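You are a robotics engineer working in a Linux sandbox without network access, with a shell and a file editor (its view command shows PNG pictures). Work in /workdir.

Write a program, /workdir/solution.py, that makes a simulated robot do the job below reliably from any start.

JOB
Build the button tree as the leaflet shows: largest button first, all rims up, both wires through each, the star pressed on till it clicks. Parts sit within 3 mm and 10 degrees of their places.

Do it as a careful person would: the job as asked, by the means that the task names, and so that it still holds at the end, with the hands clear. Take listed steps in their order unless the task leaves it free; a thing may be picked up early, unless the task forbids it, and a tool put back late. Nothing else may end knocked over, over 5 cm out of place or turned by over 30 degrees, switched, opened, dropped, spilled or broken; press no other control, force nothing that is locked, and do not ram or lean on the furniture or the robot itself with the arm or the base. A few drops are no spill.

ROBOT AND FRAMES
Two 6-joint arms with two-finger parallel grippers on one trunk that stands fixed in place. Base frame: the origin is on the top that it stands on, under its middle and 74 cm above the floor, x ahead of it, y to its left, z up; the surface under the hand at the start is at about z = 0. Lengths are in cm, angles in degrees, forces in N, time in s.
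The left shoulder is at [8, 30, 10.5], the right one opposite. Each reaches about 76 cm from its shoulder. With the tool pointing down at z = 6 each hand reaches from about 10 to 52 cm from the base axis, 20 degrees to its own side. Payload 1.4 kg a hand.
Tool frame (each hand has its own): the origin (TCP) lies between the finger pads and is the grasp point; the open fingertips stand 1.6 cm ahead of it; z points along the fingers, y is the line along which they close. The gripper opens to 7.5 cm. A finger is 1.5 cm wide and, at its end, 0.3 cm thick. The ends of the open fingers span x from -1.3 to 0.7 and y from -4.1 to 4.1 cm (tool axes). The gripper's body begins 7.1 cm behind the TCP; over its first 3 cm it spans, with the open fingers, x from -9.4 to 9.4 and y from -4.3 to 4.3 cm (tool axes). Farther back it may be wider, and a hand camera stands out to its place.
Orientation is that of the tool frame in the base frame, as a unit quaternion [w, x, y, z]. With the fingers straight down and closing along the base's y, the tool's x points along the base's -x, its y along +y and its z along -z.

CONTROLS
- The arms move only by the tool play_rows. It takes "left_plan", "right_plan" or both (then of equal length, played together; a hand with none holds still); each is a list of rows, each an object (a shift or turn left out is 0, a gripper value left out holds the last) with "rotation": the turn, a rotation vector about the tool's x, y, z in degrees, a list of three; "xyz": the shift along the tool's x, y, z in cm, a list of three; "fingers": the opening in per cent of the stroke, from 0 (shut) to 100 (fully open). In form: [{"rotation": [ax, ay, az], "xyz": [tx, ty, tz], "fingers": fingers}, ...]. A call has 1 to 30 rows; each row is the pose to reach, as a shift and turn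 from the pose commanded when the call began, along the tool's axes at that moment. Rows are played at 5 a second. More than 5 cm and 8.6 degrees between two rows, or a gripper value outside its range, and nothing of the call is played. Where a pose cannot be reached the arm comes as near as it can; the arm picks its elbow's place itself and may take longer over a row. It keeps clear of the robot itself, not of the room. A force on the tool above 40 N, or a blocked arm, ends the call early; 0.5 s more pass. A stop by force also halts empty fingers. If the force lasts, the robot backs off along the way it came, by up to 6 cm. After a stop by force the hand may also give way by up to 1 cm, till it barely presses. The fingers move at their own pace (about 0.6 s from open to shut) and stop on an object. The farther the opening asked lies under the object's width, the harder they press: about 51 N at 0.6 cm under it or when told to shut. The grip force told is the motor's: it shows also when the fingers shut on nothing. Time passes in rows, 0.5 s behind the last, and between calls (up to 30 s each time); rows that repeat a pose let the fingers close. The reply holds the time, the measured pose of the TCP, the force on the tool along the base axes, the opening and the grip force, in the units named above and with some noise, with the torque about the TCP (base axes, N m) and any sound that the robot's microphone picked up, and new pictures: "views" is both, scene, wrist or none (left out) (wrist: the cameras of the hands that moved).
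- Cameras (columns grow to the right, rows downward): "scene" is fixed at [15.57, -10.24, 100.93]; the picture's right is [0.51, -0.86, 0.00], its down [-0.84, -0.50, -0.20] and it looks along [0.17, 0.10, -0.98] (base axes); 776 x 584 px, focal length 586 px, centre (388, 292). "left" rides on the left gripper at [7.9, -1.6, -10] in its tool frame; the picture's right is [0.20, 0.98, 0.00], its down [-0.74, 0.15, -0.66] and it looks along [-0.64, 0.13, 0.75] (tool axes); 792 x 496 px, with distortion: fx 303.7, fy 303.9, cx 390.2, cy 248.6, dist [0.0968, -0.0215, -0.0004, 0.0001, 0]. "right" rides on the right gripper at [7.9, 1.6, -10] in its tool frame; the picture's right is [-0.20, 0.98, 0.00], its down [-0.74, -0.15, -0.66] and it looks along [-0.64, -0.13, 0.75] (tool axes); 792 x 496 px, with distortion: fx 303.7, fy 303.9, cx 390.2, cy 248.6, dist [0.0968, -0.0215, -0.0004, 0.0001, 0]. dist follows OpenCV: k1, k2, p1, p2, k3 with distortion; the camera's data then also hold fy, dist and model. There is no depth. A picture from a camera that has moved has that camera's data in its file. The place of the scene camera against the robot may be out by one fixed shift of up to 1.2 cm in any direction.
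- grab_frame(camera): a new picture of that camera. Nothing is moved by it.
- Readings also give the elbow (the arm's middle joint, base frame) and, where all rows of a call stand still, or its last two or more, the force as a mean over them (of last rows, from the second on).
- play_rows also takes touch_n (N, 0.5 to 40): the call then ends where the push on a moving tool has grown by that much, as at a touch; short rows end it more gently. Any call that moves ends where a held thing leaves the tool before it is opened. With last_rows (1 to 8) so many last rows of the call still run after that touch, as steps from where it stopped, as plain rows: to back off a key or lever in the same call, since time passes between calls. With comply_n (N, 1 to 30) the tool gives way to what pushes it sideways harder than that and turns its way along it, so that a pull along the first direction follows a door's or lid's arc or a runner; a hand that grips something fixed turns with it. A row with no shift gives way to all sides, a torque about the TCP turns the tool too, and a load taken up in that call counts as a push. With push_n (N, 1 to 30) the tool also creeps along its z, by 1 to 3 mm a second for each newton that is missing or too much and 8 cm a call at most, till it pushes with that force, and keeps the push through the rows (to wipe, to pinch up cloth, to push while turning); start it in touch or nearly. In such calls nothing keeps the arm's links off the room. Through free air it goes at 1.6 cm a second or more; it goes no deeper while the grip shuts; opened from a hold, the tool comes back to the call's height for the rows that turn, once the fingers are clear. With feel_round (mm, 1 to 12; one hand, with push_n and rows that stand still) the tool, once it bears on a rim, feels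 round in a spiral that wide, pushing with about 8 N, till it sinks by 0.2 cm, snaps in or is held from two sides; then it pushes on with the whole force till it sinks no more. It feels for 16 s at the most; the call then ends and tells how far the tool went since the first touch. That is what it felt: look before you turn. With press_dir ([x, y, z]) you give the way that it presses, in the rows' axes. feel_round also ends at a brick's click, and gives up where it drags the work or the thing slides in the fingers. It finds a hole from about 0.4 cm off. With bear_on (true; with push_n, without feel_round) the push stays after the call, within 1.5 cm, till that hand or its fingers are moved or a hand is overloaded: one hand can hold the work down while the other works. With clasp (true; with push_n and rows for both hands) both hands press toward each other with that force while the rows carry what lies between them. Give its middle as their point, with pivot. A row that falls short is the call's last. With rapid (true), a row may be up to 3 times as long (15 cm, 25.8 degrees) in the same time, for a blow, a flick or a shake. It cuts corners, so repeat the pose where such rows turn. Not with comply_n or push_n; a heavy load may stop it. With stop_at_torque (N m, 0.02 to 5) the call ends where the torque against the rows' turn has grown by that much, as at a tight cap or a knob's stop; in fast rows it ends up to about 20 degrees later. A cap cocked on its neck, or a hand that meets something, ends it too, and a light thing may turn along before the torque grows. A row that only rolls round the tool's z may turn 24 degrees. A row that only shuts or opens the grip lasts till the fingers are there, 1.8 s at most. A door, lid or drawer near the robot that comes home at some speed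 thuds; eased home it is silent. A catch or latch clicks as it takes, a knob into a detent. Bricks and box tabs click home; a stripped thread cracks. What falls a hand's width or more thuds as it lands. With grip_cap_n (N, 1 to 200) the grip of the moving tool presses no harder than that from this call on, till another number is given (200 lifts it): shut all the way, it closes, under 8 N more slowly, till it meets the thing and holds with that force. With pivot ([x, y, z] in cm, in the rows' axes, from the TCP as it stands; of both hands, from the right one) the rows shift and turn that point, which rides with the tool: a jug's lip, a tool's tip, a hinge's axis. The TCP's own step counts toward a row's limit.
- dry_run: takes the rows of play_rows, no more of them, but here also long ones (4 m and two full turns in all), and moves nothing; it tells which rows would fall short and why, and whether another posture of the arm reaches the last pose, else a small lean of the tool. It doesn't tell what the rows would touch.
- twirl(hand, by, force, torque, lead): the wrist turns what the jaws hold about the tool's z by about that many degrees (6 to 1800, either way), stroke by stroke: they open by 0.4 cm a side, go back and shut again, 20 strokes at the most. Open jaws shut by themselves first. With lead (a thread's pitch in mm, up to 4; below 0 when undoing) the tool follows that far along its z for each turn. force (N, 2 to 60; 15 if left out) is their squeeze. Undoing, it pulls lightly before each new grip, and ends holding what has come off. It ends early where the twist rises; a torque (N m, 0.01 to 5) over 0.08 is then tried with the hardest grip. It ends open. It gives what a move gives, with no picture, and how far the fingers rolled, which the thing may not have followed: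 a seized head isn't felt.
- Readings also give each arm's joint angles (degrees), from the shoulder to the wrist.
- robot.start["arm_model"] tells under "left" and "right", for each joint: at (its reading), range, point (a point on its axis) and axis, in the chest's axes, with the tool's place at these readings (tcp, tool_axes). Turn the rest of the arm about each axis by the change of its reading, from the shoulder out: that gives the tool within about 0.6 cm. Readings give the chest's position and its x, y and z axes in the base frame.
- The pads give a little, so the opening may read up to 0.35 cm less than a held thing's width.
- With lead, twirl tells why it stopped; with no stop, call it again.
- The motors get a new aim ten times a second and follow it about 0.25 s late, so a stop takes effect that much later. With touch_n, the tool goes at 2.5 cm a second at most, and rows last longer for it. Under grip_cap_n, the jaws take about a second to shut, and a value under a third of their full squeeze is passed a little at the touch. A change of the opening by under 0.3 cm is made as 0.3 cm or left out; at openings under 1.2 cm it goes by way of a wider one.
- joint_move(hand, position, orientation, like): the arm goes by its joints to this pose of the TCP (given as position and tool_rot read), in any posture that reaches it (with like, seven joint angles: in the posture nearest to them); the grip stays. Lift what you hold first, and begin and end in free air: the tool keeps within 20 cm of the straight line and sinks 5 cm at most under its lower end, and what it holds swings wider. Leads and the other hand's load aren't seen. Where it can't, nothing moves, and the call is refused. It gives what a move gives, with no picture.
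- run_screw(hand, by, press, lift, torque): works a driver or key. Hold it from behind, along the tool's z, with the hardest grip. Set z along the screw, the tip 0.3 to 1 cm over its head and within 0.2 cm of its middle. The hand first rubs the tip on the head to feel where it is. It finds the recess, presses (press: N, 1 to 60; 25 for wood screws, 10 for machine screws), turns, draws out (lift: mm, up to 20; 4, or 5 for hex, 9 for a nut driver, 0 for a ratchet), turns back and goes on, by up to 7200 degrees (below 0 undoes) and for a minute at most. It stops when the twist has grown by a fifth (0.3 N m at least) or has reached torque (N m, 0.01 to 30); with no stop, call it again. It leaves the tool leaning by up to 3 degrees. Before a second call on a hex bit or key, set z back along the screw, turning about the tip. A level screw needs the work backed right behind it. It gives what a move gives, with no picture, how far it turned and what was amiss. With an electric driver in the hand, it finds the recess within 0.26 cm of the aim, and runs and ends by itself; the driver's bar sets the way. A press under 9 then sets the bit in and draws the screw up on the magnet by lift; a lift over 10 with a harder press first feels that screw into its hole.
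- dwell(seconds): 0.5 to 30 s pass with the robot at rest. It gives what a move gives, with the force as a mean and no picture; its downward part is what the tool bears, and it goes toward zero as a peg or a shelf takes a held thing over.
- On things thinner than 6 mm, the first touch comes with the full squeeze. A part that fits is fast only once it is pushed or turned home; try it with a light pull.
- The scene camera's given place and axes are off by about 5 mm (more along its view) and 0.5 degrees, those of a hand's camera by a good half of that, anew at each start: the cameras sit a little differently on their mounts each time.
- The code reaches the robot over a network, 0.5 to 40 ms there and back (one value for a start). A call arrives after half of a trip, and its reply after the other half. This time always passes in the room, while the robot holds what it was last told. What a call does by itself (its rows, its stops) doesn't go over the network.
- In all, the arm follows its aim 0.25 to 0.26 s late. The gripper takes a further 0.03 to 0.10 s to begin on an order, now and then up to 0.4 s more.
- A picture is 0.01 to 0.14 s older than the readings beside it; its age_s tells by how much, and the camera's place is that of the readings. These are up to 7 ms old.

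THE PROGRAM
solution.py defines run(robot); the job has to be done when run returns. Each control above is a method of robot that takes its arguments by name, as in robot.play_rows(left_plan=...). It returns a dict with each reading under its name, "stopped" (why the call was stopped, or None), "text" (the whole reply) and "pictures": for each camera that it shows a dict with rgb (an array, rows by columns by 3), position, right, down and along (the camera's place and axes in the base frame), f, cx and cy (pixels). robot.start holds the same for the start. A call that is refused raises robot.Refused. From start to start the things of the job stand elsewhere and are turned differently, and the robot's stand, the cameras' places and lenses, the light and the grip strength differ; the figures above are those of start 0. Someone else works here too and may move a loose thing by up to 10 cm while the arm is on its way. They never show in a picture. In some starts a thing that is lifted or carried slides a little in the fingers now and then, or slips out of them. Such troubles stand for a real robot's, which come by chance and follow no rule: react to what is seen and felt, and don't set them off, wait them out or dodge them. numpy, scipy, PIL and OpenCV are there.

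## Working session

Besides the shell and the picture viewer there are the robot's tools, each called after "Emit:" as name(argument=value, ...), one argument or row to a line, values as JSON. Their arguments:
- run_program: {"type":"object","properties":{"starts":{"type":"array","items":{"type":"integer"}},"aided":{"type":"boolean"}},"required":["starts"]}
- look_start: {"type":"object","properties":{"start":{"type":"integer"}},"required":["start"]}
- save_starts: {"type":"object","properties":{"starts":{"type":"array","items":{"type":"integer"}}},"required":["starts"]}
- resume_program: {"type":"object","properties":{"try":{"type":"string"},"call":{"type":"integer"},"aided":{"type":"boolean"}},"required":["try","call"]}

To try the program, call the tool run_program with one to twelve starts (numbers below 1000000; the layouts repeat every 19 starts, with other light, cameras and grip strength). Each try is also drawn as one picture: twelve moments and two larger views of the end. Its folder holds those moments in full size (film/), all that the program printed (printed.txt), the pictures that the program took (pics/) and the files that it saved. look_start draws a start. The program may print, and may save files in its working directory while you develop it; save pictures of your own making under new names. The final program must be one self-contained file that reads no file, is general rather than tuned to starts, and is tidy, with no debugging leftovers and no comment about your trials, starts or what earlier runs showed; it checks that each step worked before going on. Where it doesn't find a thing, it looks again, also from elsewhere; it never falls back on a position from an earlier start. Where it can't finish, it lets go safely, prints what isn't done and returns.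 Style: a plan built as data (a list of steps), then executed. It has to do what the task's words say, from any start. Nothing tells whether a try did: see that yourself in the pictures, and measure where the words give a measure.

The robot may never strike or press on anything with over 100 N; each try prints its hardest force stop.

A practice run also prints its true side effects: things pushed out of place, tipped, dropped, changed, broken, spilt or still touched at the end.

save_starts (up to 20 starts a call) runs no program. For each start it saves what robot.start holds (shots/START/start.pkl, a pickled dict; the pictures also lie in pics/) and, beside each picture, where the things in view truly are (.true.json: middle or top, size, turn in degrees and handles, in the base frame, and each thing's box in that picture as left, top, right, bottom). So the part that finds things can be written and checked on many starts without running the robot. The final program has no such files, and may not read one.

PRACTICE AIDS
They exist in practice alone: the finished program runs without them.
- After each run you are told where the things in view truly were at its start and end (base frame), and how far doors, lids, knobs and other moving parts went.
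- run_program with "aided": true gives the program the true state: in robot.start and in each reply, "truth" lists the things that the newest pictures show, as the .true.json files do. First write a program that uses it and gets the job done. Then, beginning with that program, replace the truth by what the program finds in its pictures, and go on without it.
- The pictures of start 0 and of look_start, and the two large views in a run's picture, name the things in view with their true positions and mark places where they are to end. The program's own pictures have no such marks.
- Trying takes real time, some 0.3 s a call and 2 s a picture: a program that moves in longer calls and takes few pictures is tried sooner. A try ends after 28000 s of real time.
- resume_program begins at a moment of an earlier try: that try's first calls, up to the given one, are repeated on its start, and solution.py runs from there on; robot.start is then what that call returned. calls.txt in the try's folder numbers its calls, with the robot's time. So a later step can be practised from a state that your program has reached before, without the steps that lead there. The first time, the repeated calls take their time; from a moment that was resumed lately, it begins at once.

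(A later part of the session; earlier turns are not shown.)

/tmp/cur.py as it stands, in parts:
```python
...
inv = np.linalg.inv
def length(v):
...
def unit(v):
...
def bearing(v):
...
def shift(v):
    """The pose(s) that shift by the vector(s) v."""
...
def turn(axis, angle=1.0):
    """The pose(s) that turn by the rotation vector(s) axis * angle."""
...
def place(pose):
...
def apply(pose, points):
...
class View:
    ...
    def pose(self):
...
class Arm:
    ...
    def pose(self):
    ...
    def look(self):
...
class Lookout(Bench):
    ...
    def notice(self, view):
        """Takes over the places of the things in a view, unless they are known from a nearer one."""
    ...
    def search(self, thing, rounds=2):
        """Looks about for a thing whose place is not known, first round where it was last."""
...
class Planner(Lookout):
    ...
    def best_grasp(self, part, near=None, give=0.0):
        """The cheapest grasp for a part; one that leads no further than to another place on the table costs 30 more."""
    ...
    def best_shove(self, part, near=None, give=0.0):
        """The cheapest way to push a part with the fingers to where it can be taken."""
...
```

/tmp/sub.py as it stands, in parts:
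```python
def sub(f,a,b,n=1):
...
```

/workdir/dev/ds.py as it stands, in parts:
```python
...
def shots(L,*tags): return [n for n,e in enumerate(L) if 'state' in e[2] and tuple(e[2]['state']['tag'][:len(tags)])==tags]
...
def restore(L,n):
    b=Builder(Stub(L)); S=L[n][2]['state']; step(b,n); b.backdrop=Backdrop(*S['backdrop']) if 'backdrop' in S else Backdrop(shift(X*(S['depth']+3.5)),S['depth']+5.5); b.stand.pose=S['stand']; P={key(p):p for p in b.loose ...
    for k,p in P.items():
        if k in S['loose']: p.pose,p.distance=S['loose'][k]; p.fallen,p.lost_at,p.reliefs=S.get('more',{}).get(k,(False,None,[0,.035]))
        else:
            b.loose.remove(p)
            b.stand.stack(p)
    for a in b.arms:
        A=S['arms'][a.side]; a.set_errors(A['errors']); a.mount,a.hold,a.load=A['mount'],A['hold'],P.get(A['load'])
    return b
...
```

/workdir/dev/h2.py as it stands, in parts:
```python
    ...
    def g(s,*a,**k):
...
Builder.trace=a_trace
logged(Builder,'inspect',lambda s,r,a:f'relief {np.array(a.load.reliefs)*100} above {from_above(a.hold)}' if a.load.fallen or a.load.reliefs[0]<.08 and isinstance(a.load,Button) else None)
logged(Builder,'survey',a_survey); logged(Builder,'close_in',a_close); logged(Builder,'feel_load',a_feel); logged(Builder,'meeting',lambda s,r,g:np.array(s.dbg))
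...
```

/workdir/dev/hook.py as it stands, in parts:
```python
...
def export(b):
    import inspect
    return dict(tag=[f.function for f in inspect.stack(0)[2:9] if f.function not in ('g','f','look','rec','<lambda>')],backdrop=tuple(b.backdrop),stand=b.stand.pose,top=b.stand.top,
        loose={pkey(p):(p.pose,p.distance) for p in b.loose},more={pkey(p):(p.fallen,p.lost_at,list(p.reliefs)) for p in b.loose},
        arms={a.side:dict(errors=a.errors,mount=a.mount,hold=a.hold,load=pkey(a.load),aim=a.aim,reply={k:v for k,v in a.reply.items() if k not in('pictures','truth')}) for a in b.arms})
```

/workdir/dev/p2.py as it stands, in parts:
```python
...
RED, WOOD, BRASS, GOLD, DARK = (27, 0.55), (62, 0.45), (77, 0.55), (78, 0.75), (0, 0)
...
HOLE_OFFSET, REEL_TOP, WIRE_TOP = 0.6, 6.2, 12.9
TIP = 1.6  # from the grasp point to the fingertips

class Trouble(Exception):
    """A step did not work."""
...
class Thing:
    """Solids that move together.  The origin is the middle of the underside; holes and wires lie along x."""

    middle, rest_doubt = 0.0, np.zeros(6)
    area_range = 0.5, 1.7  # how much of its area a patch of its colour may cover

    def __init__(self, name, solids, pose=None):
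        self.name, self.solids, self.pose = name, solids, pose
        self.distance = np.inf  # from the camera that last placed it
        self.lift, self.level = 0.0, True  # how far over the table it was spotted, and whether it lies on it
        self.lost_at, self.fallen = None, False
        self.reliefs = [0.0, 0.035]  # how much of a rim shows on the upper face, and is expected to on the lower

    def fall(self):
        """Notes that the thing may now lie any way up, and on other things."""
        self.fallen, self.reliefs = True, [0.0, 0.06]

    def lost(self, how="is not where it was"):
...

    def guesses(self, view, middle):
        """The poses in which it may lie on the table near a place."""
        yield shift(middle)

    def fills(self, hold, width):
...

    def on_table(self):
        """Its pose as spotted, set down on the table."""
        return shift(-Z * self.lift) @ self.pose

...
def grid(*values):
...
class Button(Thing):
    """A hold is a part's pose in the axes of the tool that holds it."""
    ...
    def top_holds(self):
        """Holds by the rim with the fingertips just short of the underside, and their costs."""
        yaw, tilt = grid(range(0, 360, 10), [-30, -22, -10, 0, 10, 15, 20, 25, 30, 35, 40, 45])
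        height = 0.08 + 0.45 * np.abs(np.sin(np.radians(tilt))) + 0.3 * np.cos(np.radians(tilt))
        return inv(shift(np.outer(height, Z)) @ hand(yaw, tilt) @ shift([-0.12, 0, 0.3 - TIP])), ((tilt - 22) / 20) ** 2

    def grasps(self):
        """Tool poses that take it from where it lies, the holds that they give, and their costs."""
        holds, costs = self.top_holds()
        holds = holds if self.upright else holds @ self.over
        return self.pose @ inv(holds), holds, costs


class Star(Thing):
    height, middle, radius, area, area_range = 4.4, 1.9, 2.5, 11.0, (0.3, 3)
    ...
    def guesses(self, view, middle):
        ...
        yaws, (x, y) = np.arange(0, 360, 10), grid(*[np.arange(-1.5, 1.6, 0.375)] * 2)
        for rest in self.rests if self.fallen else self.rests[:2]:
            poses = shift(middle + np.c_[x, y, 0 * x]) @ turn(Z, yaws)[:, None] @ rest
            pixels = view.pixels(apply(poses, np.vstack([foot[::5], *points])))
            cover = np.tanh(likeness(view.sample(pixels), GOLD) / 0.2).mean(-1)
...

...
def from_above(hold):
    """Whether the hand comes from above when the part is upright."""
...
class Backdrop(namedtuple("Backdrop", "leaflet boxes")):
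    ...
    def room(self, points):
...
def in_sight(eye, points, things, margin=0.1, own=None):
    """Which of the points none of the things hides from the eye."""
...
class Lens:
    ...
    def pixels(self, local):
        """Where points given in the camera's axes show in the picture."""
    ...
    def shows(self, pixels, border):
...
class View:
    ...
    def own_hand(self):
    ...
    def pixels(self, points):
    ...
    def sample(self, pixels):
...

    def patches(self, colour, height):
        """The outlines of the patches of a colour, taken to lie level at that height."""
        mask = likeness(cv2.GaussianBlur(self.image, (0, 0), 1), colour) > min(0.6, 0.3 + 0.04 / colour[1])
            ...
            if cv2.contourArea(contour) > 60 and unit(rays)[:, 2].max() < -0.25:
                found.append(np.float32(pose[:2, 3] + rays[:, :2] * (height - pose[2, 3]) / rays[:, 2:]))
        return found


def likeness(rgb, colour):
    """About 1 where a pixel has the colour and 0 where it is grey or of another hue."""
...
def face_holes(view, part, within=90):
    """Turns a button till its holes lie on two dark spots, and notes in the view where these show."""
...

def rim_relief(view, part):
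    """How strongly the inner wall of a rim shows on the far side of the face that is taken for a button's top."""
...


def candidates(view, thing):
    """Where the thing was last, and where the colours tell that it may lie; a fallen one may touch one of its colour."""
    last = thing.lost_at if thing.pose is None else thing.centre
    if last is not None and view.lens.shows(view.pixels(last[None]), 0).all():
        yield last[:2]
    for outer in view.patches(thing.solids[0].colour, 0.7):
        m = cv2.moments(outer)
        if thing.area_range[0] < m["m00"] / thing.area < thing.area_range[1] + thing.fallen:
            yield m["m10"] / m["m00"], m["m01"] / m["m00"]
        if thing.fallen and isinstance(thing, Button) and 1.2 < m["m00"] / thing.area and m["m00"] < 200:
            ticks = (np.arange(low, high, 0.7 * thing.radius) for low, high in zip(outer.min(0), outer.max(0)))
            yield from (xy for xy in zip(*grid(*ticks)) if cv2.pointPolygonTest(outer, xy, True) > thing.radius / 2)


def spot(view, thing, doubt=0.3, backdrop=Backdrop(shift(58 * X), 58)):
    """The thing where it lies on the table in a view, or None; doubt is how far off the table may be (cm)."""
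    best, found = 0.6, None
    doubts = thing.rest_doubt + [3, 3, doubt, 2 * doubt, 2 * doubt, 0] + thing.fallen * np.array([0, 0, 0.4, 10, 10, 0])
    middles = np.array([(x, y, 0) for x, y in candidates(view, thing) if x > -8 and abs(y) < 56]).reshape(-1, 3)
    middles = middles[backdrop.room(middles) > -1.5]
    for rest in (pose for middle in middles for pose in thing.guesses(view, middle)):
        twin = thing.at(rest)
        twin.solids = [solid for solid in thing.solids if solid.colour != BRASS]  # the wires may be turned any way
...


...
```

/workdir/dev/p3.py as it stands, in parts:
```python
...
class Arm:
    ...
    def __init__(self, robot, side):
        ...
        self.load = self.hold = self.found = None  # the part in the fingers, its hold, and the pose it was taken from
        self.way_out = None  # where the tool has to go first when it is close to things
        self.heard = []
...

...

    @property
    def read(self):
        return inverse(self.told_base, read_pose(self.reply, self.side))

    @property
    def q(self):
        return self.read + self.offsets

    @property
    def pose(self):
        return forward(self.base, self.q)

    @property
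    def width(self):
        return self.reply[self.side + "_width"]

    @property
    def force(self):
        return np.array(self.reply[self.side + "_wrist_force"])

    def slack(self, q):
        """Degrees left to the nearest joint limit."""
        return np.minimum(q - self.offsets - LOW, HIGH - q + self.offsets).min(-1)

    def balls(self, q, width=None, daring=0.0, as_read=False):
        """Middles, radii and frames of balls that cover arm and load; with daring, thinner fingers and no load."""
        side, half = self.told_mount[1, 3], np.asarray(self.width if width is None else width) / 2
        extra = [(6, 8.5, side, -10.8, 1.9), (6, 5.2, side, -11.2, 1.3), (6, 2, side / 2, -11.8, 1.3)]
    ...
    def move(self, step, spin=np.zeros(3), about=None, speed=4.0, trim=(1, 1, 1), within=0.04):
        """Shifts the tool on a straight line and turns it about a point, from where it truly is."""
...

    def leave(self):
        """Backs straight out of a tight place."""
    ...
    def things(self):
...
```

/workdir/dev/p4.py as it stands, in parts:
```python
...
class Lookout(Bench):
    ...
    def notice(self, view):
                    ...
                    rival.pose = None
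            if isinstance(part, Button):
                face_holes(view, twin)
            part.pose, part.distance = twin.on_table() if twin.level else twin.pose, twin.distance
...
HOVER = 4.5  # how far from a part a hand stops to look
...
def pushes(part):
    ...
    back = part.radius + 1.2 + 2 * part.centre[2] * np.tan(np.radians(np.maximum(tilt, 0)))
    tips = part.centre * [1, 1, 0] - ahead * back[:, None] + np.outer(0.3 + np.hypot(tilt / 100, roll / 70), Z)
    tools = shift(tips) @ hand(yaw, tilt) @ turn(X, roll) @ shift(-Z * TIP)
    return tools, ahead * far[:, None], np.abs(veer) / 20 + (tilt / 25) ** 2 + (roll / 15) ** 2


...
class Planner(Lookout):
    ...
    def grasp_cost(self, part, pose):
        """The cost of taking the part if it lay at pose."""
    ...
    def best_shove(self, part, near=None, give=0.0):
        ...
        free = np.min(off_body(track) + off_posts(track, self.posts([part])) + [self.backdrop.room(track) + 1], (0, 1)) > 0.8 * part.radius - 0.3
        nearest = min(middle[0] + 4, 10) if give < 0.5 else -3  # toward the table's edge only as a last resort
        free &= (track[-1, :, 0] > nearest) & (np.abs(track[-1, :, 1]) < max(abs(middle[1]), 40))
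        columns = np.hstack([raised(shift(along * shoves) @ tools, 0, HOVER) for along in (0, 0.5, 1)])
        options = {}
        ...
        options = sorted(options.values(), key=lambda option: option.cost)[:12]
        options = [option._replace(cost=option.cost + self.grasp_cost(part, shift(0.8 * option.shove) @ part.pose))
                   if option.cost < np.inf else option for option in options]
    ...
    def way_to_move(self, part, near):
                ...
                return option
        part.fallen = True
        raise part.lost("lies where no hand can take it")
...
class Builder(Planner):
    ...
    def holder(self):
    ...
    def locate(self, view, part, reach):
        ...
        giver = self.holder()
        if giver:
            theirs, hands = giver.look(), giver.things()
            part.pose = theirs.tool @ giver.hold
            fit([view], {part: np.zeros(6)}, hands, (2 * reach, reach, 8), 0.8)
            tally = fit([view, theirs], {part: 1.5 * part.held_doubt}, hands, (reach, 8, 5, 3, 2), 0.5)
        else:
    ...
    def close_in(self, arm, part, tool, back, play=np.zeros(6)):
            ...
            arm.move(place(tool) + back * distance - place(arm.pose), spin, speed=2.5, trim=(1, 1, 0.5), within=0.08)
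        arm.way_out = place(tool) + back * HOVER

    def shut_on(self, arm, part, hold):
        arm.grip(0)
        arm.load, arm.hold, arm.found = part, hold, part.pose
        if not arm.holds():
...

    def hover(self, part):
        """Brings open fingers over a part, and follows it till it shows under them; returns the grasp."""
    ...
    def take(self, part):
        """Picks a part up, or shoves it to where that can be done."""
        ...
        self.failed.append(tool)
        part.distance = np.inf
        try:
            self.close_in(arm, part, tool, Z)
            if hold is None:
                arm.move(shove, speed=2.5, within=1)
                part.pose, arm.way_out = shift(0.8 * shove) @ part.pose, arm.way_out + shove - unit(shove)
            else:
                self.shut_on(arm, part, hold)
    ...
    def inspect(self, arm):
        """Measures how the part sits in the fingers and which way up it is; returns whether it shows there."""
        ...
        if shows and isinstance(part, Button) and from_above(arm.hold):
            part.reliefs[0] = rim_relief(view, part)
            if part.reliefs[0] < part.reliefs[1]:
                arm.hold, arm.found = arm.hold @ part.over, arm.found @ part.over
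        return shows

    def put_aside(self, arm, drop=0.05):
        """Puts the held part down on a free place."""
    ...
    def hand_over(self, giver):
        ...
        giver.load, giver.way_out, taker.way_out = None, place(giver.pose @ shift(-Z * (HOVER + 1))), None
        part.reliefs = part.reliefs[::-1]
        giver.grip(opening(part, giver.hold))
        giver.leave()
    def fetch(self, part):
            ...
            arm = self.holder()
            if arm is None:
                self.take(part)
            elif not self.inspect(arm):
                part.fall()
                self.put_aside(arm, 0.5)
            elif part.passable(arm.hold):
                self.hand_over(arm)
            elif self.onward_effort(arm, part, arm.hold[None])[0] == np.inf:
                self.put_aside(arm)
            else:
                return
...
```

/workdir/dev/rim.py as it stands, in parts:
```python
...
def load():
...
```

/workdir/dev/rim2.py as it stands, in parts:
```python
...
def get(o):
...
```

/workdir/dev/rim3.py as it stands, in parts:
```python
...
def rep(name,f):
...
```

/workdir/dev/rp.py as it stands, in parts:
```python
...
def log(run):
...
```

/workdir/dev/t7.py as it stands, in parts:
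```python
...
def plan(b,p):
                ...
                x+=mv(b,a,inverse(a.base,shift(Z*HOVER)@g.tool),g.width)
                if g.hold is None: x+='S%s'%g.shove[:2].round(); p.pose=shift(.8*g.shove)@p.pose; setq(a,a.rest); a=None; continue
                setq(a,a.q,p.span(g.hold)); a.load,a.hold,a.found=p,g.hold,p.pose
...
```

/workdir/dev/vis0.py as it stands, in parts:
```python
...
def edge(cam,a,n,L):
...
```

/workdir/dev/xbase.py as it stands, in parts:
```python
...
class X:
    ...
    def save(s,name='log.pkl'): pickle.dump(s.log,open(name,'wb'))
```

```bash
cd /workdir/dev; grep -n "" ../runs/024_start200/say.txt | sed -n '/#1130-/,$p' | grep -v "  #[0-9]* true way" | cut -d: -f2- | cut -c1-165 | head -48
```

```text
[1166s #1130-1130 cpu0.8] pin_stand stand: e[0.25 0.05] z-0.00 yaw e-2 n7
[1166s #1131-1131 cpu0.0] feel_load True seen 0.85 hold [ 0.53 -0.06  1.82] w 2.47 tilt 96.6 2.6 cm button: e[0.1  0.25] z23.52 yaw e4 truth (array([17.8,  4.2, 23.4
[1166s #1130-1131 cpu0.1] inspect relief [17.33  1.72] above True
[1182s #1131-1140 cpu0.9] approach 
   #1142 way [ 0.23 -0.03 -1.63] spin [1.2 0.7 1.3] sh [0.73 0.75 0.46 0.78] true way [ 0.3 -0.1] z 14.9 yaw -11 tilt 1 F [0.4 1.4 0.5] 
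   #1149 way [-0.03 -0.01 -0.95] spin [-0.1  0.9  1.6] sh [0.73 0.76 0.53 0.78] true way [0. 0.] z 14.2 yaw -12 tilt 0 F [-0.4  1.8  0.8] 
   #1156 way [ 0.2  -0.08 -0.22] spin [-0.5  0.8  0.6] sh [0.78 0.74 0.62 0.79] true way [ 0.2 -0.1] z 13.5 yaw -14 tilt 1 F [0.2 2.5 1.1] 
   #1163 way [-0.08  0.04 -0.16] spin [-0.3  1.   0.7] sh [0.78 0.73 0.6  0.79] true way [-0.1  0. ] z 13.5 yaw -14 tilt 1 F [0.1 2.3 0.4] 
   #1170 way [-0.06  0.08 -0.22] spin [-0.4  0.9  0.6] sh [0.79 0.72 0.64 0.79] true way [-0.1  0. ] z 13.6 yaw -14 tilt 1 F [-0.4  2.6  1.2] 
   #1177 way [ 0.06  0.14 -0.09] spin [0.  0.6 0.4] sh [0.74 0.75 0.57 0.79] true way [0.  0.1] z 13.4 yaw -14 tilt 1 F [-0.6 -1.1 -0.3] 
   #1184 way [-0.02 -0.12 -0.27] spin [-0.5  0.5  0.7] sh [0.78 0.71 0.67 0.78] true way [ 0.  -0.2] z 13.6 yaw -14 tilt 1 F [0.3 1.1 0.5] 
   #1191 way [ 0.06  0.03 -0.09] spin [0.1 0.8 1.3] sh [0.76 0.74 0.53 0.78] true way [0.1 0. ] z 13.4 yaw -14 tilt 1 F [-0.2 -0.5  0.3] 
   #1201 way [-0.17 -0.11  0.06] spin [-1.3  1.9  1.3] sh [0.78 0.72 0.57 0.78] true way [-0.2 -0.2] z 13.3 yaw -14 tilt 1 F [0.  2.7 7.1] 
   #1204 way [ 0.03  0.08 -0.66] spin [-0.9  0.6  0.4] sh [0.76 0.74 0.53 0.78] true way [0.1 0.1] z 14.0 yaw -14 tilt 1 F [-0.4 -2.9  0.1] 
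   #1211 way [ 0.02 -0.14 -0.12] spin [-0.4  1.2  0.8] sh [0.78 0.73 0.51 0.77] true way [ 0.  -0.2] z 13.5 yaw -14 tilt 1 F [-0.1  3.   1.8] 
   #1218 way [-0.15 -0.   -0.26] spin [-0.6  0.8  1. ] sh [0.8  0.72 0.62 0.76] true way [-0.1 -0.1] z 13.6 yaw -14 tilt 1 F [-0.2  2.1  1.1] 
   #1233 way [-0.25 -0.04  0.04] spin [-2.5  2.1  1. ] sh [0.75 0.73 0.52 0.76] true way [-0.2 -0.1] z 13.3 yaw -14 tilt 2 F [1.4 3.2 6.9] 
   #1236 way [ 0.07  0.68 -0.69] spin [-1.   0.6  0.1] sh [0.75 0.75 0.5  0.76] true way [0.1 0.7] z 14.0 yaw -14 tilt 1 F [-1.  -2.6 -0.2] 
   #1243 way [ 0.15 -0.02 -0.17] spin [-0.4  1.2  0.2] sh [0.79 0.73 0.5  0.77] true way [ 0.1 -0.1] z 13.5 yaw -14 tilt 1 F [0.6 1.5 0.9] 
   #1254 way [ 0.01 -0.05  0.05] spin [-0.6  1.9  0.5] sh [0.75 0.74 0.58 0.76] true way [ 0.  -0.1] z 13.3 yaw -14 tilt 1 F [0.6 2.5 5.8] 
   #1257 way [ 0.29 -0.1  -0.83] spin [ -0.4   0.7 -11.5] sh [0.85 0.75 0.57 0.77] true way [ 0.3 -0.1] z 14.1 yaw -14 tilt 1 F [ 0.  -2.8 -0.2] 
   #1264 way [-0.19 -0.01 -0.72] spin [ 0.  -0.9 -5.5] sh [0.85 0.71 0.58 0.76] true way [-0.2  0. ] z 14.0 yaw -3 tilt 2 F [0.5 1.6 0.1] 
   #1269 way [-0.47  0.11 -0.95] spin [-0.5  0.3 -0.1] sh [0.8  0.72 0.54 0.76] true way [-0.4  0. ] z 14.2 yaw 2 tilt 1 F [ 0.2 -2.3 -0.4] 
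   #1276 way [-0.28  0.06 -0.31] spin [-0.5  0.4 -0.4] sh [0.81 0.71 0.66 0.76] true way [-0.3  0. ] z 13.7 yaw 3 tilt 1 F [-0.3 -1.5 -0.2] 
   #1284 way [-0.38  0.09  0.04] spin [-0.2  2.  -0.2] sh [0.81 0.7  0.52 0.77] true way [-0.4  0. ] z 13.3 yaw 2 tilt 1 F [0.3 2.3 7.2] 
   #1287 way [-0.28 -0.16 -0.78] spin [-0.3  2.3 -0.1] sh [0.82 0.71 0.44 0.77] true way [-0.2 -0.2] z 14.1 yaw 2 tilt 1 F [ 0.3 -4.  -0.2] 
   #1294 way [ 0.35 -0.39 -0.24] spin [-0.6 -0.6 -0. ] sh [0.82 0.71 0.63 0.78] true way [ 0.3 -0.5] z 13.6 yaw 2 tilt 2 F [-0.8 -2.9 -0.1] 
   #1301 way [ 0.36 -0.07 -0.14] spin [-0.2 -0.8  2.3] sh [0.84 0.73 0.58 0.79] true way [ 0.3 -0.1] z 13.5 yaw 3 tilt 2 F [ 0.9 -0.6  0.2] 
   #1307 way [ 0.3  -0.12 -0.23] spin [-0.5 -0.7  2.7] sh [0.87 0.73 0.6  0.79] true way [ 0.3 -0.2] z 13.6 yaw 3 tilt 2 F [ 0.  -0.4 -0.2] 
   #1313 way [ 0.28 -0.11  0.03] spin [-0.3 -0.6  2.8] sh [0.83 0.72 0.59 0.78] true way [ 0.3 -0.2] z 13.3 yaw 3 tilt 2 F [-1.5  1.2  6.1] 
[1290s #1314] thread TROUBLE the 2.6 cm button does not go onto the wires
[1290s #1314] recover TROUBLE the right arm is at the end of its reach
[1290s #1314-1314 cpu0.0] recover 
[1290s #1314-1314 cpu0.7] pin_stand stand: e[0.24 0.05] z-0.00 yaw e-3 n7
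[1290s #1315-1315 cpu0.0] feel_load True seen 0.85 hold [ 0.48 -0.05  1.87] w 2.47 tilt 2.1 2.6 cm button: e[ 0.6  -0.05] z14.14 yaw e-1 truth (array([23.4,  8.1, 14
[1290s #1314-1315 cpu0.1] inspect relief [24.14  1.72] above True
[1308s #1315-1325 cpu4.0] put_aside 
[1308s #1325-1325 cpu0.8] pin_stand stand: e[0.25 0.04] z-0.00 yaw e-3 n7
[1321s #1329-1329 cpu0.7] pin_stand stand: e[0.25 0.04] z-0.00 yaw e-2 n7
[1321s #1325-1329 cpu1.9] hover cost 0.8 left shove None
[1330s #1329-1340 cpu0.1] close_in 2.6 cm button left w 4.37 at [38.6   8.1   1.77] tilt 25 q [-38.  25.   8.  47.  23. -66.] 2.6 cm button: e[0.35 0.24] z-0.14 yaw 
[1333s #1343-1343 cpu0.0] feel_load True seen 0.89 hold [0.42 0.03 1.82] w 2.44 tilt 0.8 2.6 cm button: e[0.38 0.19] z3.86 yaw e-2 truth (array([38.6,  8.1,  4.3]), 
[1333s #1342-1343 cpu0.1] inspect relief [19.9   1.72] above True
[1345s #1343-1349 cpu0.7] approach 
   #1351 way [ 0.16 -0.15 -2.02] spin [-1.2 -0.3  2.9] sh [0.89 0.7  0.62 0.75] true way [ 0.2 -0.2] z 15.3 yaw 1 tilt 1 F [-1.1  1.4 -1.9] 
   #1357 way [ 0.09  0.06 -0.87] spin [-0.  -0.2 -0.9] sh [0.89 0.68 0.47 0.76] true way [0.1 0. ] z 14.2 yaw -1 tilt 1 F [0.9 0.  0.1] 
   #1362 way [ 0.06 -0.01 -0.24] spin [ 0.1 -0.1 -0.7] sh [0.89 0.71 0.45 0.76] true way [ 0.1 -0.1] z 13.6 yaw -1 tilt 1 F [ 2.  -1.3  1.1] 
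   #1368 way [-0.03  0.03  0.51] spin [ 0.5 -0.2  0.9] sh [0.89 0.72 0.59 0.75] true way [0. 0.] z 12.8 yaw -1 tilt 1 F [ 0.3 -1.3  1.2] 
```

```bash
cd /workdir/runs; cat 019_*/say.txt 023_*/say.txt 024_*/say.txt | grep "close_in" | grep -v TROUBLE | python3 -c "
import sys,re,numpy as np
F=[]
for l in sys.stdin:
    m=re.search(r'F \[(.*)\]',l); z=re.search(r' z(-?[\d.]+) ',l)
    if m and float(z[1])<2: F.append([float(x) for x in m[1].split()]+[float(z[1])])
F=np.array(F); print(len(F),np.percentile(F[:,2],[0,10,50,75,90,95,98,100])); print(F[F[:,2]>7][:,2:].T.round(2))
"; grep -n "" 024_start201/say.txt | sed -n '/#538/,/#1140/p' | cut -d: -f2- | grep -v "pin_stand\|take TR\|fetch TR" | cut -c1-200 | head -24; grep -n "" 024_start202/say.txt | sed -n '/#449/,/#612/p' | cut -d: -f2- | grep -v "pin_stand\|take TR\|fetch TR" | cut -c1-200 | head -12
```

```text
283 [-1.4    0.1    2.     5.1   10.48  14.17  20.052 23.   ]
[[ 1.42e+01  1.05e+01  9.80e+00  1.27e+01  1.85e+01  1.02e+01  9.00e+00
   8.70e+00  7.80e+00  2.29e+01  1.04e+01  2.30e+01  1.31e+01  1.09e+01
   1.83e+01  1.39e+01  1.50e+01  1.32e+01  7.40e+00  1.09e+01  2.19e+01
   1.26e+01  1.32e+01  8.00e+00  9.60e+00  7.50e+00  1.24e+01  1.34e+01
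   1.57e+01  2.22e+01  7.20e+00  9.60e+00  7.90e+00  1.59e+01  1.59e+01
   1.35e+01  1.07e+01  2.20e+01  1.12e+01  8.00e+00  2.05e+01  1.63e+01
   1.98e+01  9.90e+00  8.00e+00  9.20e+00]
 [-9.00e-02  1.20e-01 -3.00e-02 -1.60e-01 -1.50e-01 -1.00e-01  3.00e-02
  -6.00e-02  2.20e-01 -2.20e-01 -3.00e-02 -3.60e-01 -1.70e-01 -2.00e-02
   1.30e-01  8.00e-02 -1.30e-01 -2.00e-02  1.00e-01  2.50e-01 -3.40e-01
  -7.00e-02 -4.00e-02  1.50e-01 -1.10e-01  6.00e-02 -9.00e-02 -1.20e-01
  -7.00e-02 -2.70e-01  2.10e-01  4.00e-02 -2.00e-02 -1.60e-01 -1.70e-01
  -5.00e-02 -3.40e-01 -4.90e-01 -1.40e-01 -4.20e-01 -1.00e-02 -1.10e-01
  -2.10e-01 -1.60e-01 -1.00e-01 -1.60e-01]]
[735s #539-539 cpu0.0] feel_load True seen 0.90 hold [ 0.46 -0.    1.9 ] w 3.05 tilt 1.4 3.2 cm button: e[ 0.3 -0.3] z4.10 yaw e-0 truth (array([ 32.3, -10.9,   4.2]), -46.0, 0)
[735s #538-539 cpu0.1] inspect relief [19.36  6.  ] above True
DROP 3.2 cm button from [29.94 35.2  18.69] stand 30.8 to [([30.1, 30.6, 1.6], 90, 'stand 26.2')]
[745s #543] approach TROUBLE dropped
[746s #543-544 cpu0.7] recover 
[913s #619] hover TROUBLE the 3.2 cm button does not stay in sight
[913s #619-619 cpu0.0] recover 
[1207s #739] hover TROUBLE the 3.2 cm button does not stay in sight
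[1207s #739-739 cpu0.0] recover 
[1313s #777] hover TROUBLE the 3.2 cm button does not stay in sight
[1313s #777-777 cpu0.0] recover 
[1501s #849] hover TROUBLE the 3.2 cm button does not stay in sight
[1501s #849-849 cpu0.0] recover 
[1778s #956] hover TROUBLE the 3.2 cm button does not stay in sight
[1778s #956-956 cpu0.0] recover 
[1961s #1025] hover TROUBLE the 3.2 cm button does not stay in sight
[1961s #1025-1025 cpu0.0] recover 
[2117s #1085] hover TROUBLE the 3.2 cm button lies where no hand can take it
[2117s #1085-1085 cpu0.0] recover 
[2208s #1085-1112 cpu38.8] hover cost 1.9 left shove [-1.55  5.8   0.  ]
[2219s #1112-1117 cpu0.1] close_in 3.2 cm button left w 1.54 at [31.15 27.25  2.  ] tilt 15 q [ -5.  -6.  41.  50. -14.  69.] 3.2 cm button: e[ 0.12 -0.09] z1.27 yaw e-26 F [-0.1 -0.5  0.5]
[2247s #1119-1131 cpu3.5] hover cost 1.1 left shove None
[2255s #1131-1138 cpu0.1] close_in 3.2 cm button left w 5.0 at [28.17 35.05  1.77] tilt 25 q [ 21. -21.  56.  36. -17.  40.] 3.2 cm button: e[0.16 0.1 ] z0.04 yaw e-0 F [-0.6  0.3  0.5]
[2257s #1141-1141 cpu0.0] feel_load True seen 0.91 hold [0.35 0.   1.83] w 3.07 tilt 1.7 3.2 cm button: e[0.27 0.1 ] z4.45 yaw e-3 truth (array([28.5, 34.7,  4.9]), 8.0, 0)
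[570s #450-450 cpu0.0] feel_load True seen 0.89 hold [0.41 0.04 1.84] w 3.06 tilt 0.8 3.2 cm button: e[ 0.38 -0.14] z4.19 yaw e-1 truth (array([31.7,  0. ,  4.5]), 48.0, 0)
[570s #449-450 cpu0.1] inspect relief [7.08 3.5 ] above True
DROP 3.2 cm button from [26.86  7.54 17.68] stand 8.7 to [([25.9, 8.8, 1.6], 90, 'stand 8.2')]
[582s #456] approach TROUBLE dropped
[583s #456-457 cpu0.3] recover 
[708s #508] hover TROUBLE the 3.2 cm button does not stay in sight
[708s #508-508 cpu0.0] recover 
[794s #545] hover TROUBLE the 3.2 cm button does not stay in sight
[794s #545-545 cpu0.0] recover 
[855s #545-566 cpu33.7] hover cost 3.1 left shove [-2.59  9.66  0.  ]
[866s #566-571 cpu0.2] close_in 3.2 cm button left w 1.51 at [27.27  5.38  2.05] tilt 21 q [-44.  16.  19.  50. -20.  32.] 3.2 cm button: e[ 0.22 -0.49] z1.18 yaw e-16 F [0.2 0.4 0.6]
[898s #573-585 cpu7.0] hover cost 1.8 left shove None
```

```bash
cd /workdir/dev; export OMP_NUM_THREADS=1; cat > /tmp/q10.py <<'E'
import sys; sys.path.insert(0,'/workdir/dev')
from ds import *
from PIL import Image
L=log('024_start201')
for n in (1278,1293):
    for k in (n-1,n): o=L[k][2]; print(k,L[k][0],o.get('right_position'),o.get('right_wrist_force'),o.get('right_wrist_torque'),o.get('right_joint angles'))
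G=[n for n in shots(L) if 1268<n<1295]; print([(n,L[n][2]['state']['tag'][0],L[n][1]['camera']) for n in G])
b=restore(L,1273); p=b.loose[-1]; v=b.arms[1].look(); b.notice(v); print(p.centre,p.pose[:3,2])
for give in (0,.3,.6,.9): print(give,b.best_grasp(p,None,give).cost,b.best_shove(p,None,give)[::5])
ims=[L[n][2]['pictures'][L[n][1]['camera']]['rgb'] for n in (1273,G[-3])]
Image.fromarray(np.hstack(ims)).save('/tmp/a.png')
E
python3 /tmp/q10.py; grep -h "hover\|close_in" ../runs/023_start125/say.txt ../runs/022_start{11,30}/say.txt | grep -B1 star | cut -c1-170 | head -20
```

```text
1277 play_rows [5.72, -14.39, 1.95] [-0.4, -0.4, 2.6] [0.0, -0.01, 0.02] [70.8, -6.0, 0.0, 138.4, 60.5, 85.6, 70.1]
1278 play_rows [4.89, -14.14, 1.98] [3.7, 3.2, 18.0] [0.05, 0.03, -0.06] [83.0, -9.8, 0.0, 138.6, 61.0, 94.6, 81.9]
1292 play_rows [5.3, -13.24, 1.98] [0.3, 0.2, 0.3] [-0.03, -0.01, 0.02] [76.8, -0.7, 0.0, 133.4, 60.7, 87.7, 61.2]
1293 play_rows [4.45, -13.16, 1.98] [3.5, 3.6, 17.7] [-0.01, 0.01, -0.07] [87.9, -6.2, 0.0, 135.4, 59.5, 96.8, 71.0]
[(1269, 'check', 'right'), (1273, 'hover', 'right'), (1274, 'close_in', 'right'), (1276, 'close_in', 'right'), (1282, 'view_of', 'left'), (1285, 'hover', 'right'), (1287, 'hover', 'right'), (1288, 'close_in', 'right'), (1291, 'close_in', 'right')]
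[  3.   -16.92   1.02] [-0.05  0.97 -0.24]
0 inf (np.float64(inf), array([-5.56,  2.25,  0.  ]))
0.3 inf (np.float64(inf), array([-5.56,  2.25,  0.  ]))
0.6 inf (np.float64(42.7045848737361), array([-6.,  0.,  0.]))
0.9 inf (np.float64(39.59032874957326), array([-6.,  0.,  0.]))
[579s #496-500 cpu1.7] hover cost 42.9 right shove [9.27 3.75 0.  ]
[583s #500-504 cpu0.2] close_in star right w 1.52 at [ -0.73 -17.51   1.9 ] tilt 0 q [135. -16.  51.  55.  -0. -44.] star: e[-0.27 -0.01] z1.74 yaw e0 F [-0.4 -0.3  0.1]
[609s #507-514 cpu5.1] hover cost 2.6 right shove [ 8.66 -5.    0.  ]
[616s #514-520 cpu0.2] close_in star right w 1.48 at [  8.36 -13.73   2.  ] tilt 22 q [ 83.  -5.  43.  63.  19. -72.] star: e[-0.1  -0.39] z1.53 yaw e0 F [-0.9  0.   6.1]
[634s #523-528 cpu2.0] hover cost 1.7 right shove None
[641s #528-537 cpu0.2] close_in star right w 4.22 at [ 15.68 -21.49   2.23] tilt 4 q [ 36. -29.  58.  58.  -3.  43.] star: e[-0.22 -0.04] z1.43 yaw e0 F [-1.2 -0.2  0.2]
[669s #547-561 cpu0.5] close_in star left w 2.47 at [17.57  5.95 12.96] tilt 46 q [-96. -35.  55.  33.  31.  84.] star: e[0.19 0.01] z11.09 yaw e0 F [-0.1  0.1 -0.3]
[134s #46-49 cpu2.7] hover cost 44.8 right shove [9.27 3.75 0.  ]
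[140s #49-54 cpu0.2] close_in star right w 1.52 at [ -0.21 -17.94   1.9 ] tilt 0 q [136. -17.  52.  55.  -0. -44.] star: e[ 0.25 -0.47] z1.72 yaw e1 F [0.8 0.2 0.8]
[166s #56-63 cpu4.8] hover cost 6.6 right shove [ 5.8  -1.55  0.  ]
[174s #63-71 cpu0.2] close_in star right w 1.48 at [  6.82 -15.27   2.  ] tilt 22 q [ 91.  -8.  46.  64.  19. -78.] star: e[ 0.07 -0.56] z1.53 yaw e1 F [-1.2  0.4  8.1]
[193s #74-81 cpu3.2] hover cost 38.8 right shove None
[199s #81-86 cpu0.2] close_in star right w 6.19 at [ 14.53 -18.55   1.79] tilt 14 q [ 28. -24.  61.  58.  13.  71.] star: e[-0.21 -0.47] z1.54 yaw e-0 F [-0.2 -0.9  1.3]
[217s #95-97 cpu1.4] hover cost 0.8 right shove None
[224s #97-103 cpu0.2] close_in star right w 4.22 at [ 28.09 -15.78   2.2 ] tilt 10 q [ 37.  -0.  38.  43.   2. -11.] star: e[ 0.11 -0.18] z1.13 yaw e2 F [-0.3  0.2  1.1]
[245s #111-124 cpu0.5] close_in star left w 2.51 at [25.23 -4.05 13.62] tilt 54 q [-49. -12.  40.  10. -17. -60.] star: e[-0.21  0.28] z11.53 yaw e1 F [-0.1  3.3  0.2]
[238s #89-93 cpu2.9] hover cost 45.5 right shove [9.27 3.75 0.  ]
[247s #93-104 cpu0.2] close_in star right w 1.47 at [ -0.22 -18.43   1.9 ] tilt 0 q [137. -16.  51.  55.  -0. -43.] star: e[ 0.14 -1.03] z1.64 yaw e2 F [0.  0.4 0.1]
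[271s #106-113 cpu3.7] hover cost 7.4 right shove [ 9.66 -2.59  0.  ]
[280s #113-122 cpu0.2] close_in star right w 1.52 at [  6.48 -15.91   2.  ] tilt 22 q [ 93. -10.  47.  64.  18. -77.] star: e[ 0.06 -0.96] z1.62 yaw e3 F [-1.6  0.9  2.3]
```

View /tmp/a.png

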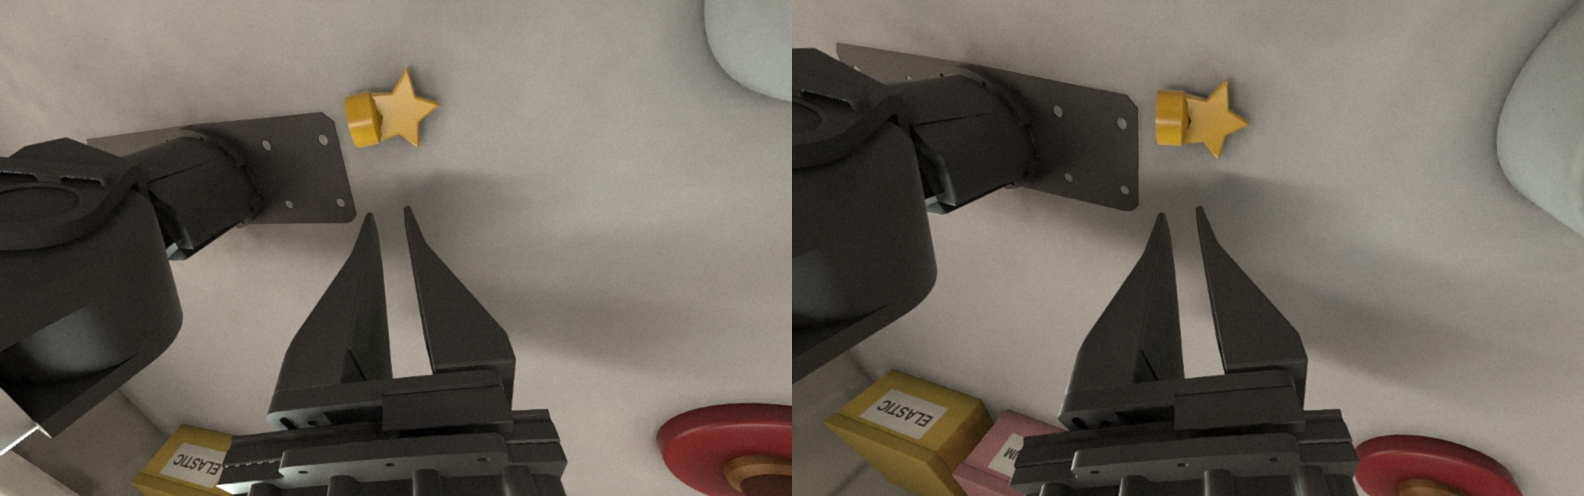

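```bash
cd /workdir/dev; export OMP_NUM_THREADS=1
python3 - <<'E'
from sub import sub
s=open('p2.py').read()
a=s.index('def rim_relief('); b=s.index('def candidates(')
s=s[:a]+'''def rim_relief(view, pose, radius):
    """How far the inner wall of a rim stands out from the floor and the rim's top, on the far side of a button's face."""
    eye, wall = place(view.pose), max(0.78 * radius, 1.07)
    section = np.array([[wall - 0.12, 0, Button.floor], [wall, 0, 0.72], [wall + 0.09, 0, Button.height]])
    spins = turn(Z, bearing(-apply(inv(pose), eye[None])[0]) + np.linspace(-75, 75, 60))
    local = apply(spins[:, None], section + np.outer([-0.05, 0, 0.05], X)[:, None])
    off_holes = length(np.abs(local[:, 1, 0, :2]) - [HOLE_OFFSET, 0]) > 0.36
    usable = (off_holes & in_sight(eye, apply(pose, local), view.own_hand(), 0.12).all((1, 2)))[:, None, None]
    shade = likeness(view.sample(view.pixels(apply(pose, local))), DARK) * usable
    floor, middle, top = (shade.reshape(10, -1, 3, 3).sum(1) / (usable.reshape(10, -1, 1, 1).sum(1) + 1)).T
    return np.abs(middle - np.median([floor, middle, top], 0)).mean(1).max()


'''+s[b:]
open('p2.py','w').write(s)
sub('p2.py','''        self.reliefs = [0.0, 0.035]  # how much of a rim shows on the upper face, and is expected to on the lower

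    def fall(self):
        """Notes that the thing may now lie any way up, and on other things."""
        self.fallen, self.reliefs = True, [0.0, 0.06]
''','')
sub('p2.py','''        self.lost_at, self.fallen = None, False
''','''        self.lost_at = None
        self.fallen = False  # whether it may lie any way up, and on other things
        self.reliefs = [], []  # how much of a rim has shown on its upper and its lower face
''')
sub('p2.py','''    def guesses(self, view, middle):
        """The poses in which it may lie on the table near a place."""
        yield shift(middle)
''','''    def guesses(self, view, middles):
        """The poses in which it may lie on the table near these places."""
        return shift(middles)

    def shoved(self, shove):
        """About where a shove leaves it."""
        return shift(0.8 * shove) @ self.pose
''')
sub('p2.py','''    def on_table(self):
        return shift(self.centre * [1, 1, 0]) @ turn(Z, bearing(self.pose[:3, 0]))
''','''    @property
    def on_edge(self):
        return abs(self.pose[2, 2]) < 0.6

    def guesses(self, view, middles):
        yield from shift(middles)
        for middle, yaw in product(middles[:3 * self.fallen], range(0, 180, 30)):
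            seen, ray = middle + Z * PATCH_HEIGHT, place(view.pose) - middle
            centre = seen + ray * (self.radius - PATCH_HEIGHT) / ray[2]
            yield shift(centre) @ turn(Z, yaw) @ turn(X, 90) @ shift(-Z * self.middle)

    def on_table(self):
        return super().on_table() if self.on_edge else self.shoved(np.zeros(3))

    def shoved(self, shove):
        return shift(self.centre * [1, 1, 0] + 0.8 * shove) @ turn(Z, bearing(self.pose[:3, 0]))

    def note_rim(self, view):
        """Notes how much of a rim shows on the face that a view sees."""
        below = int(self.pose[:3, 2] @ (place(view.pose) - self.centre) < 0)
        self.reliefs[below].append(rim_relief(view, self.pose @ self.over if below else self.pose, self.radius))

    def is_rim_down(self):
        """Whether its upper face shows less of a rim than the lower, or than a rim does at the least."""
        upper, lower = (np.median(reliefs or 0.018) for reliefs in self.reliefs)
        return upper < lower
''')
sub('p2.py','[-30, -22, -10, 0, 10, 15, 20, 25, 30, 35, 40, 45])','[-30, -22, -10, 0, 10, 15, 20, 25, 30, 35])')
sub('p2.py','''        return self.pose @ inv(holds), holds, costs


class Star''','''        return self.pose @ inv(holds), holds, costs + (np.inf if self.on_edge else 0)


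class Star''')
sub('p2.py','''    middle, rest_doubt = 0.0, np.zeros(6)
''','''    middle, rest_doubt, on_edge = 0.0, np.zeros(6), False
''')
sub('p2.py','''    def guesses(self, view, middle):
        """For each way to lie''','''    def guesses(self, view, middles):
        """For each way to lie''')
sub('p2.py','''        for rest in self.rests if self.fallen else self.rests[:2]:
''','''        for rest, middle in product(self.rests if self.fallen else self.rests[:2], middles):
''')
sub('p2.py','''    for rest in (pose for middle in middles for pose in thing.guesses(view, middle)):
''','''    for rest in thing.guesses(view, middles[backdrop.room(middles) > -1.5]):
''')
sub('p2.py','''    middles = middles[backdrop.room(middles) > -1.5]
''','')
sub('p2.py','np.array([0, 0, 0.4, 10, 10, 0])','np.array([0, 0, 0.4, 10, 10, 15])')
sub('p2.py','''TIP = 1.6  # from''','''PATCH_HEIGHT = 0.7  # at which a patch of colour is taken to lie
TIP = 1.6  # from''')
sub('p2.py','''    def patches(self, colour, height):
        """The outlines of the patches of a colour, taken to lie level at that height."""''','''    def patches(self, colour):
        """The outlines of the patches of a colour, as they lie over the table."""''')
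sub('p2.py','(height - pose[2, 3])','(PATCH_HEIGHT - pose[2, 3])')
s=open('p2.py').read()
a=s.index('def candidates('); b=s.index('def spot(')
s=s[:a]+'''def candidates(view, thing):
    """Where the thing was last, and where the colours tell that it may lie; a fallen one may touch one of its colour."""
    last = thing.lost_at if thing.pose is None else thing.centre
    if last is not None and view.lens.shows(view.pixels(last[None]), 0).all():
        yield last[:2]
    patches = [(outer, cv2.moments(outer)) for outer in view.patches(thing.solids[0].colour)]
    least, most = np.multiply(thing.area_range, thing.area) * (np.array([0.6, 1.6]) if thing.fallen else 1)
    yield from ((m["m10"] / m["m00"], m["m01"] / m["m00"]) for outer, m in patches if least < m["m00"] < most)
    for outer, m in patches:
        if thing.fallen and isinstance(thing, Button) and 1.2 * thing.area < m["m00"] < 200:
            ticks = (np.arange(low, high, 0.7 * thing.radius) for low, high in zip(outer.min(0), outer.max(0)))
            yield from (xy for xy in zip(*grid(*ticks)) if cv2.pointPolygonTest(outer, xy, True) > thing.radius / 2)


'''+s[b:]
open('p2.py','w').write(s)
sub('p2.py','middles[:3 * self.fallen]','middles[:4 * self.fallen]')
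# p3
sub('p3.py','''        self.way_out = None  # where''','''        self.uses = 0  # how often the present hold has been tried
        self.way_out = None  # where''')
sub('p3.py','''    def leave(self):''','''    def ease_up(self):
        """Lifts the fingertips till they no longer press on the table."""
        for _ in range(6):
            if self.force[2] > 6:
                self.move(0.07 * Z, within=1)

    def leave(self):''')
# p4
sub('p4.py','''            if isinstance(part, Button):
                face_holes(view, twin)''','''            if isinstance(part, Button) and not twin.on_edge:
                face_holes(view, twin)''')
sub('p4.py','''    return tools, ahead * far[:, None], np.abs(veer) / 20 + (tilt / 25) ** 2 + (roll / 15) ** 2
''','''    costs = np.abs(veer) / 20 + (tilt / 25) ** 2 + (roll / 15) ** 2
    if part.on_edge:  # it has to tip over, and must not roll away
        costs[(tilt < 10) | (np.abs(ahead @ part.pose[:3, 2]) < 0.85)] = np.inf
    return tools, ahead * far[:, None], costs
''')
sub('p4.py','0.3 + np.hypot(tilt / 100, roll / 70), Z)','0.2 + 0.25 * min(part.centre[2], 1.2) + np.hypot(tilt / 100, roll / 70), Z)')
sub('p4.py','''        nearest = min(middle[0] + 4, 10) if give < 0.5 else -3  # toward the table's edge only as a last resort
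        free &= (track[-1, :, 0] > nearest) & (np.abs(track[-1, :, 1]) < max(abs(middle[1]), 40))
''','''        free &= (extra < np.inf) & (track[-1, :, 0] > -3) & (np.abs(track[-1, :, 1]) < max(abs(middle[1]), 40))
        # Toward the table's edge only as a last resort.
        extra[track[-1, :, 0] < min(middle[0] + 4, 10)] += 20 if give > 0.8 else np.inf
''')
sub('p4.py','self.grasp_cost(part, shift(0.8 * option.shove) @ part.pose))','self.grasp_cost(part, part.shoved(option.shove)))')
sub('p4.py','''        if giver:
            giver.hold = inv(theirs.tool) @ part.pose
''','''        if giver:
            giver.hold = inv(theirs.tool) @ part.pose
        if isinstance(part, Button):
            part.note_rim(view)
''')
sub('p4.py','''        arm.way_out = place(tool) + back * HOVER
''','''        arm.way_out = place(tool) + back * HOVER
        if not self.holder():
            arm.ease_up()
''')
sub('p4.py','arm.load, arm.hold, arm.found = part, hold, part.pose','arm.load, arm.hold, arm.found, arm.uses = part, hold, part.pose, 0')
sub('p4.py','''        part.distance = np.inf
        try:''','''        part.distance, part.reliefs = np.inf, ([], [])
        try:''')
sub('p4.py','''                arm.move(shove, speed=2.5, within=1)
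                part.pose, arm.way_out = shift(0.8 * shove) @ part.pose, arm.way_out + shove - unit(shove)
''','''                self.shove(arm, part, shove)
''')
sub('p4.py','''    def hover(self, part):''','''    def shove(self, arm, part, shove):
        """Pushes a part over the table, bit by bit, so that the fingertips do not dig in."""
        start, level = place(arm.pose), np.array([1, 1, 0])
        for along in np.linspace(0, 1, int(length(shove)) + 1)[1:]:
            arm.move((start + along * shove - place(arm.pose)) * level, speed=2.5, within=1)
            arm.way_out = place(arm.pose) + Z * HOVER - unit(shove)
            arm.ease_up()
            if length(arm.force) > 20:
                raise Trouble(f"the {part.name} does not slide")
        part.pose = part.shoved(shove)

    def hover(self, part):''')
sub('p4.py','''            part.reliefs[0] = rim_relief(view, part)
            if part.reliefs[0] < part.reliefs[1]:
                arm.hold, arm.found = arm.hold @ part.over, arm.found @ part.over
''','''            part.note_rim(view)
            if part.is_rim_down():
                arm.hold, arm.found, part.reliefs = arm.hold @ part.over, arm.found @ part.over, part.reliefs[::-1]
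''')
sub('p4.py','''        part.reliefs = part.reliefs[::-1]
        giver.grip''','''        giver.grip''')
sub('p4.py','''            if arm is None:
                self.take(part)
            elif not self.inspect(arm):
                part.fall()
                self.put_aside(arm, 0.5)
''','''            if arm is None:
                self.take(part)
                continue
            arm.uses += 1
            if not self.inspect(arm):
                part.fallen = True
                self.put_aside(arm, 0.5)
            elif arm.uses > 2:
                self.put_aside(arm)
''')
s=open('p4.py').read().replace('part.fall()','part.fallen = True'); open('p4.py','w').write(s)
sub('hook.py','list(p.reliefs)','[list(r) for r in p.reliefs]')
sub('h2.py',"f'relief {np.array(a.load.reliefs)*100} above {from_above(a.hold)}' if a.load.fallen or a.load.reliefs[0]<.08 and isinstance(a.load,Button) else None","f'relief {[(np.array(r)*100).round(1).tolist() for r in a.load.reliefs]} above {from_above(a.hold)}' if isinstance(a.load,Button) and (a.load.fallen or np.median(a.load.reliefs[0] or 0)<.04) else None")
sub('ds.py',"p.fallen,p.lost_at,p.reliefs=S.get('more',{}).get(k,(False,None,[0,.035]))","p.fallen,p.lost_at,_=S.get('more',{}).get(k,(False,None,0))")
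for f in ('t7.py','t9.py'):
    s=open(f).read().replace('shift(.8*g.shove)@p.pose','p.shoved(g.shove)'); open(f,'w').write(s)
E
cat > /tmp/r5.py <<'E'
import sys; sys.path.insert(0,'/workdir/dev')
from rim3 import *
rep('new',lambda v,p:rim_relief(v,p.pose,p.radius))
E
python3 /tmp/r5.py; grep -n "shove(\|def shove" p4.py; python3 t7.py
```

```text
new  hover up [ 2.5  3.5  6.5 13.8] dn [0.3 0.9 1.2]  close_in up [ 0.   3.7  6.6 14.3] dn [0.3 0.9 3.8]  held up [ 1.5  5.   9.5 24. ] dn [0.4 1.6 5. ]
218:    def best_shove(self, part, near=None, give=0.0):
363:    def shove(self, arm, part, shove):
405:                self.shove(arm, part, shove)
0 r1 l1 l1 r1 l1 r1 l1 r7H(5,743)w0.7 6s
1 r1 l1# l1 l2 l1 r1 l1 r1H(5,682)w0.7 7s
2 r1 l1# l1 l1 l1 r2 l2 r10S[-3. 10.]r2H(6,335)#w0.7 10s
3 r1 l1 l1 r1 l1 l1 l1 r7H(9,735)w3.6 6s
4 r2 l1 l1 l1# ? l1# l1 l2H(7,306)w0.7 6s
5 l1# l1 l1 l1 l7 l1# l1 r3H(7,692)#w0.7 8s
6 l1# r3 l1 l1# l1 l1 l1 r1H(5,669)w0.7 8s
7 r1 l1 l1 l1# l12S[ 4. -9.]l7 l1 l1 r1H(5,425)#w0.7 9s
8 r1 r1# l31>r1# r1 r2# r1 r1# l8H(8,119)#w0.7 10s
9 r2 l1 l1 l1# l1 l2# l1 l4H(8,174)w0.7 9s
10 l1 l1 l1 l1# l1 l1 l2 r2H(6,623)w0.7 7s
11 r2 l1# l7 l2 r1# l1# l1# r43g0.3S[9. 4.]r37>r1H(5,682)#w0.7 15s
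12 r1 l1 l1 r2 l1 l1 l1 r4H(6,412)w0.7 7s
13 r1 l1 l1 l1# l1 l1# l1 r35>r1H(6,414)#w0.7 9s
14 l1# r1 l1 l1# l1 r1 l1 r1H(6,630)#w0.7 8s
15 r1 l1 l1 l1# l1 r1 r1 r1H(5,352)w0.7 6s
16 r1 l1 l1 l1# l1 l1# l1 r1H(6,422)w0.7 8s
17 l1# l1 l1 l1# l1 l1# l1 r1H(5,282)#w0.7 7s
18 ? r2# l1 l1# r2# l1# l2 r1H(5,608)#w0.7 8s
```

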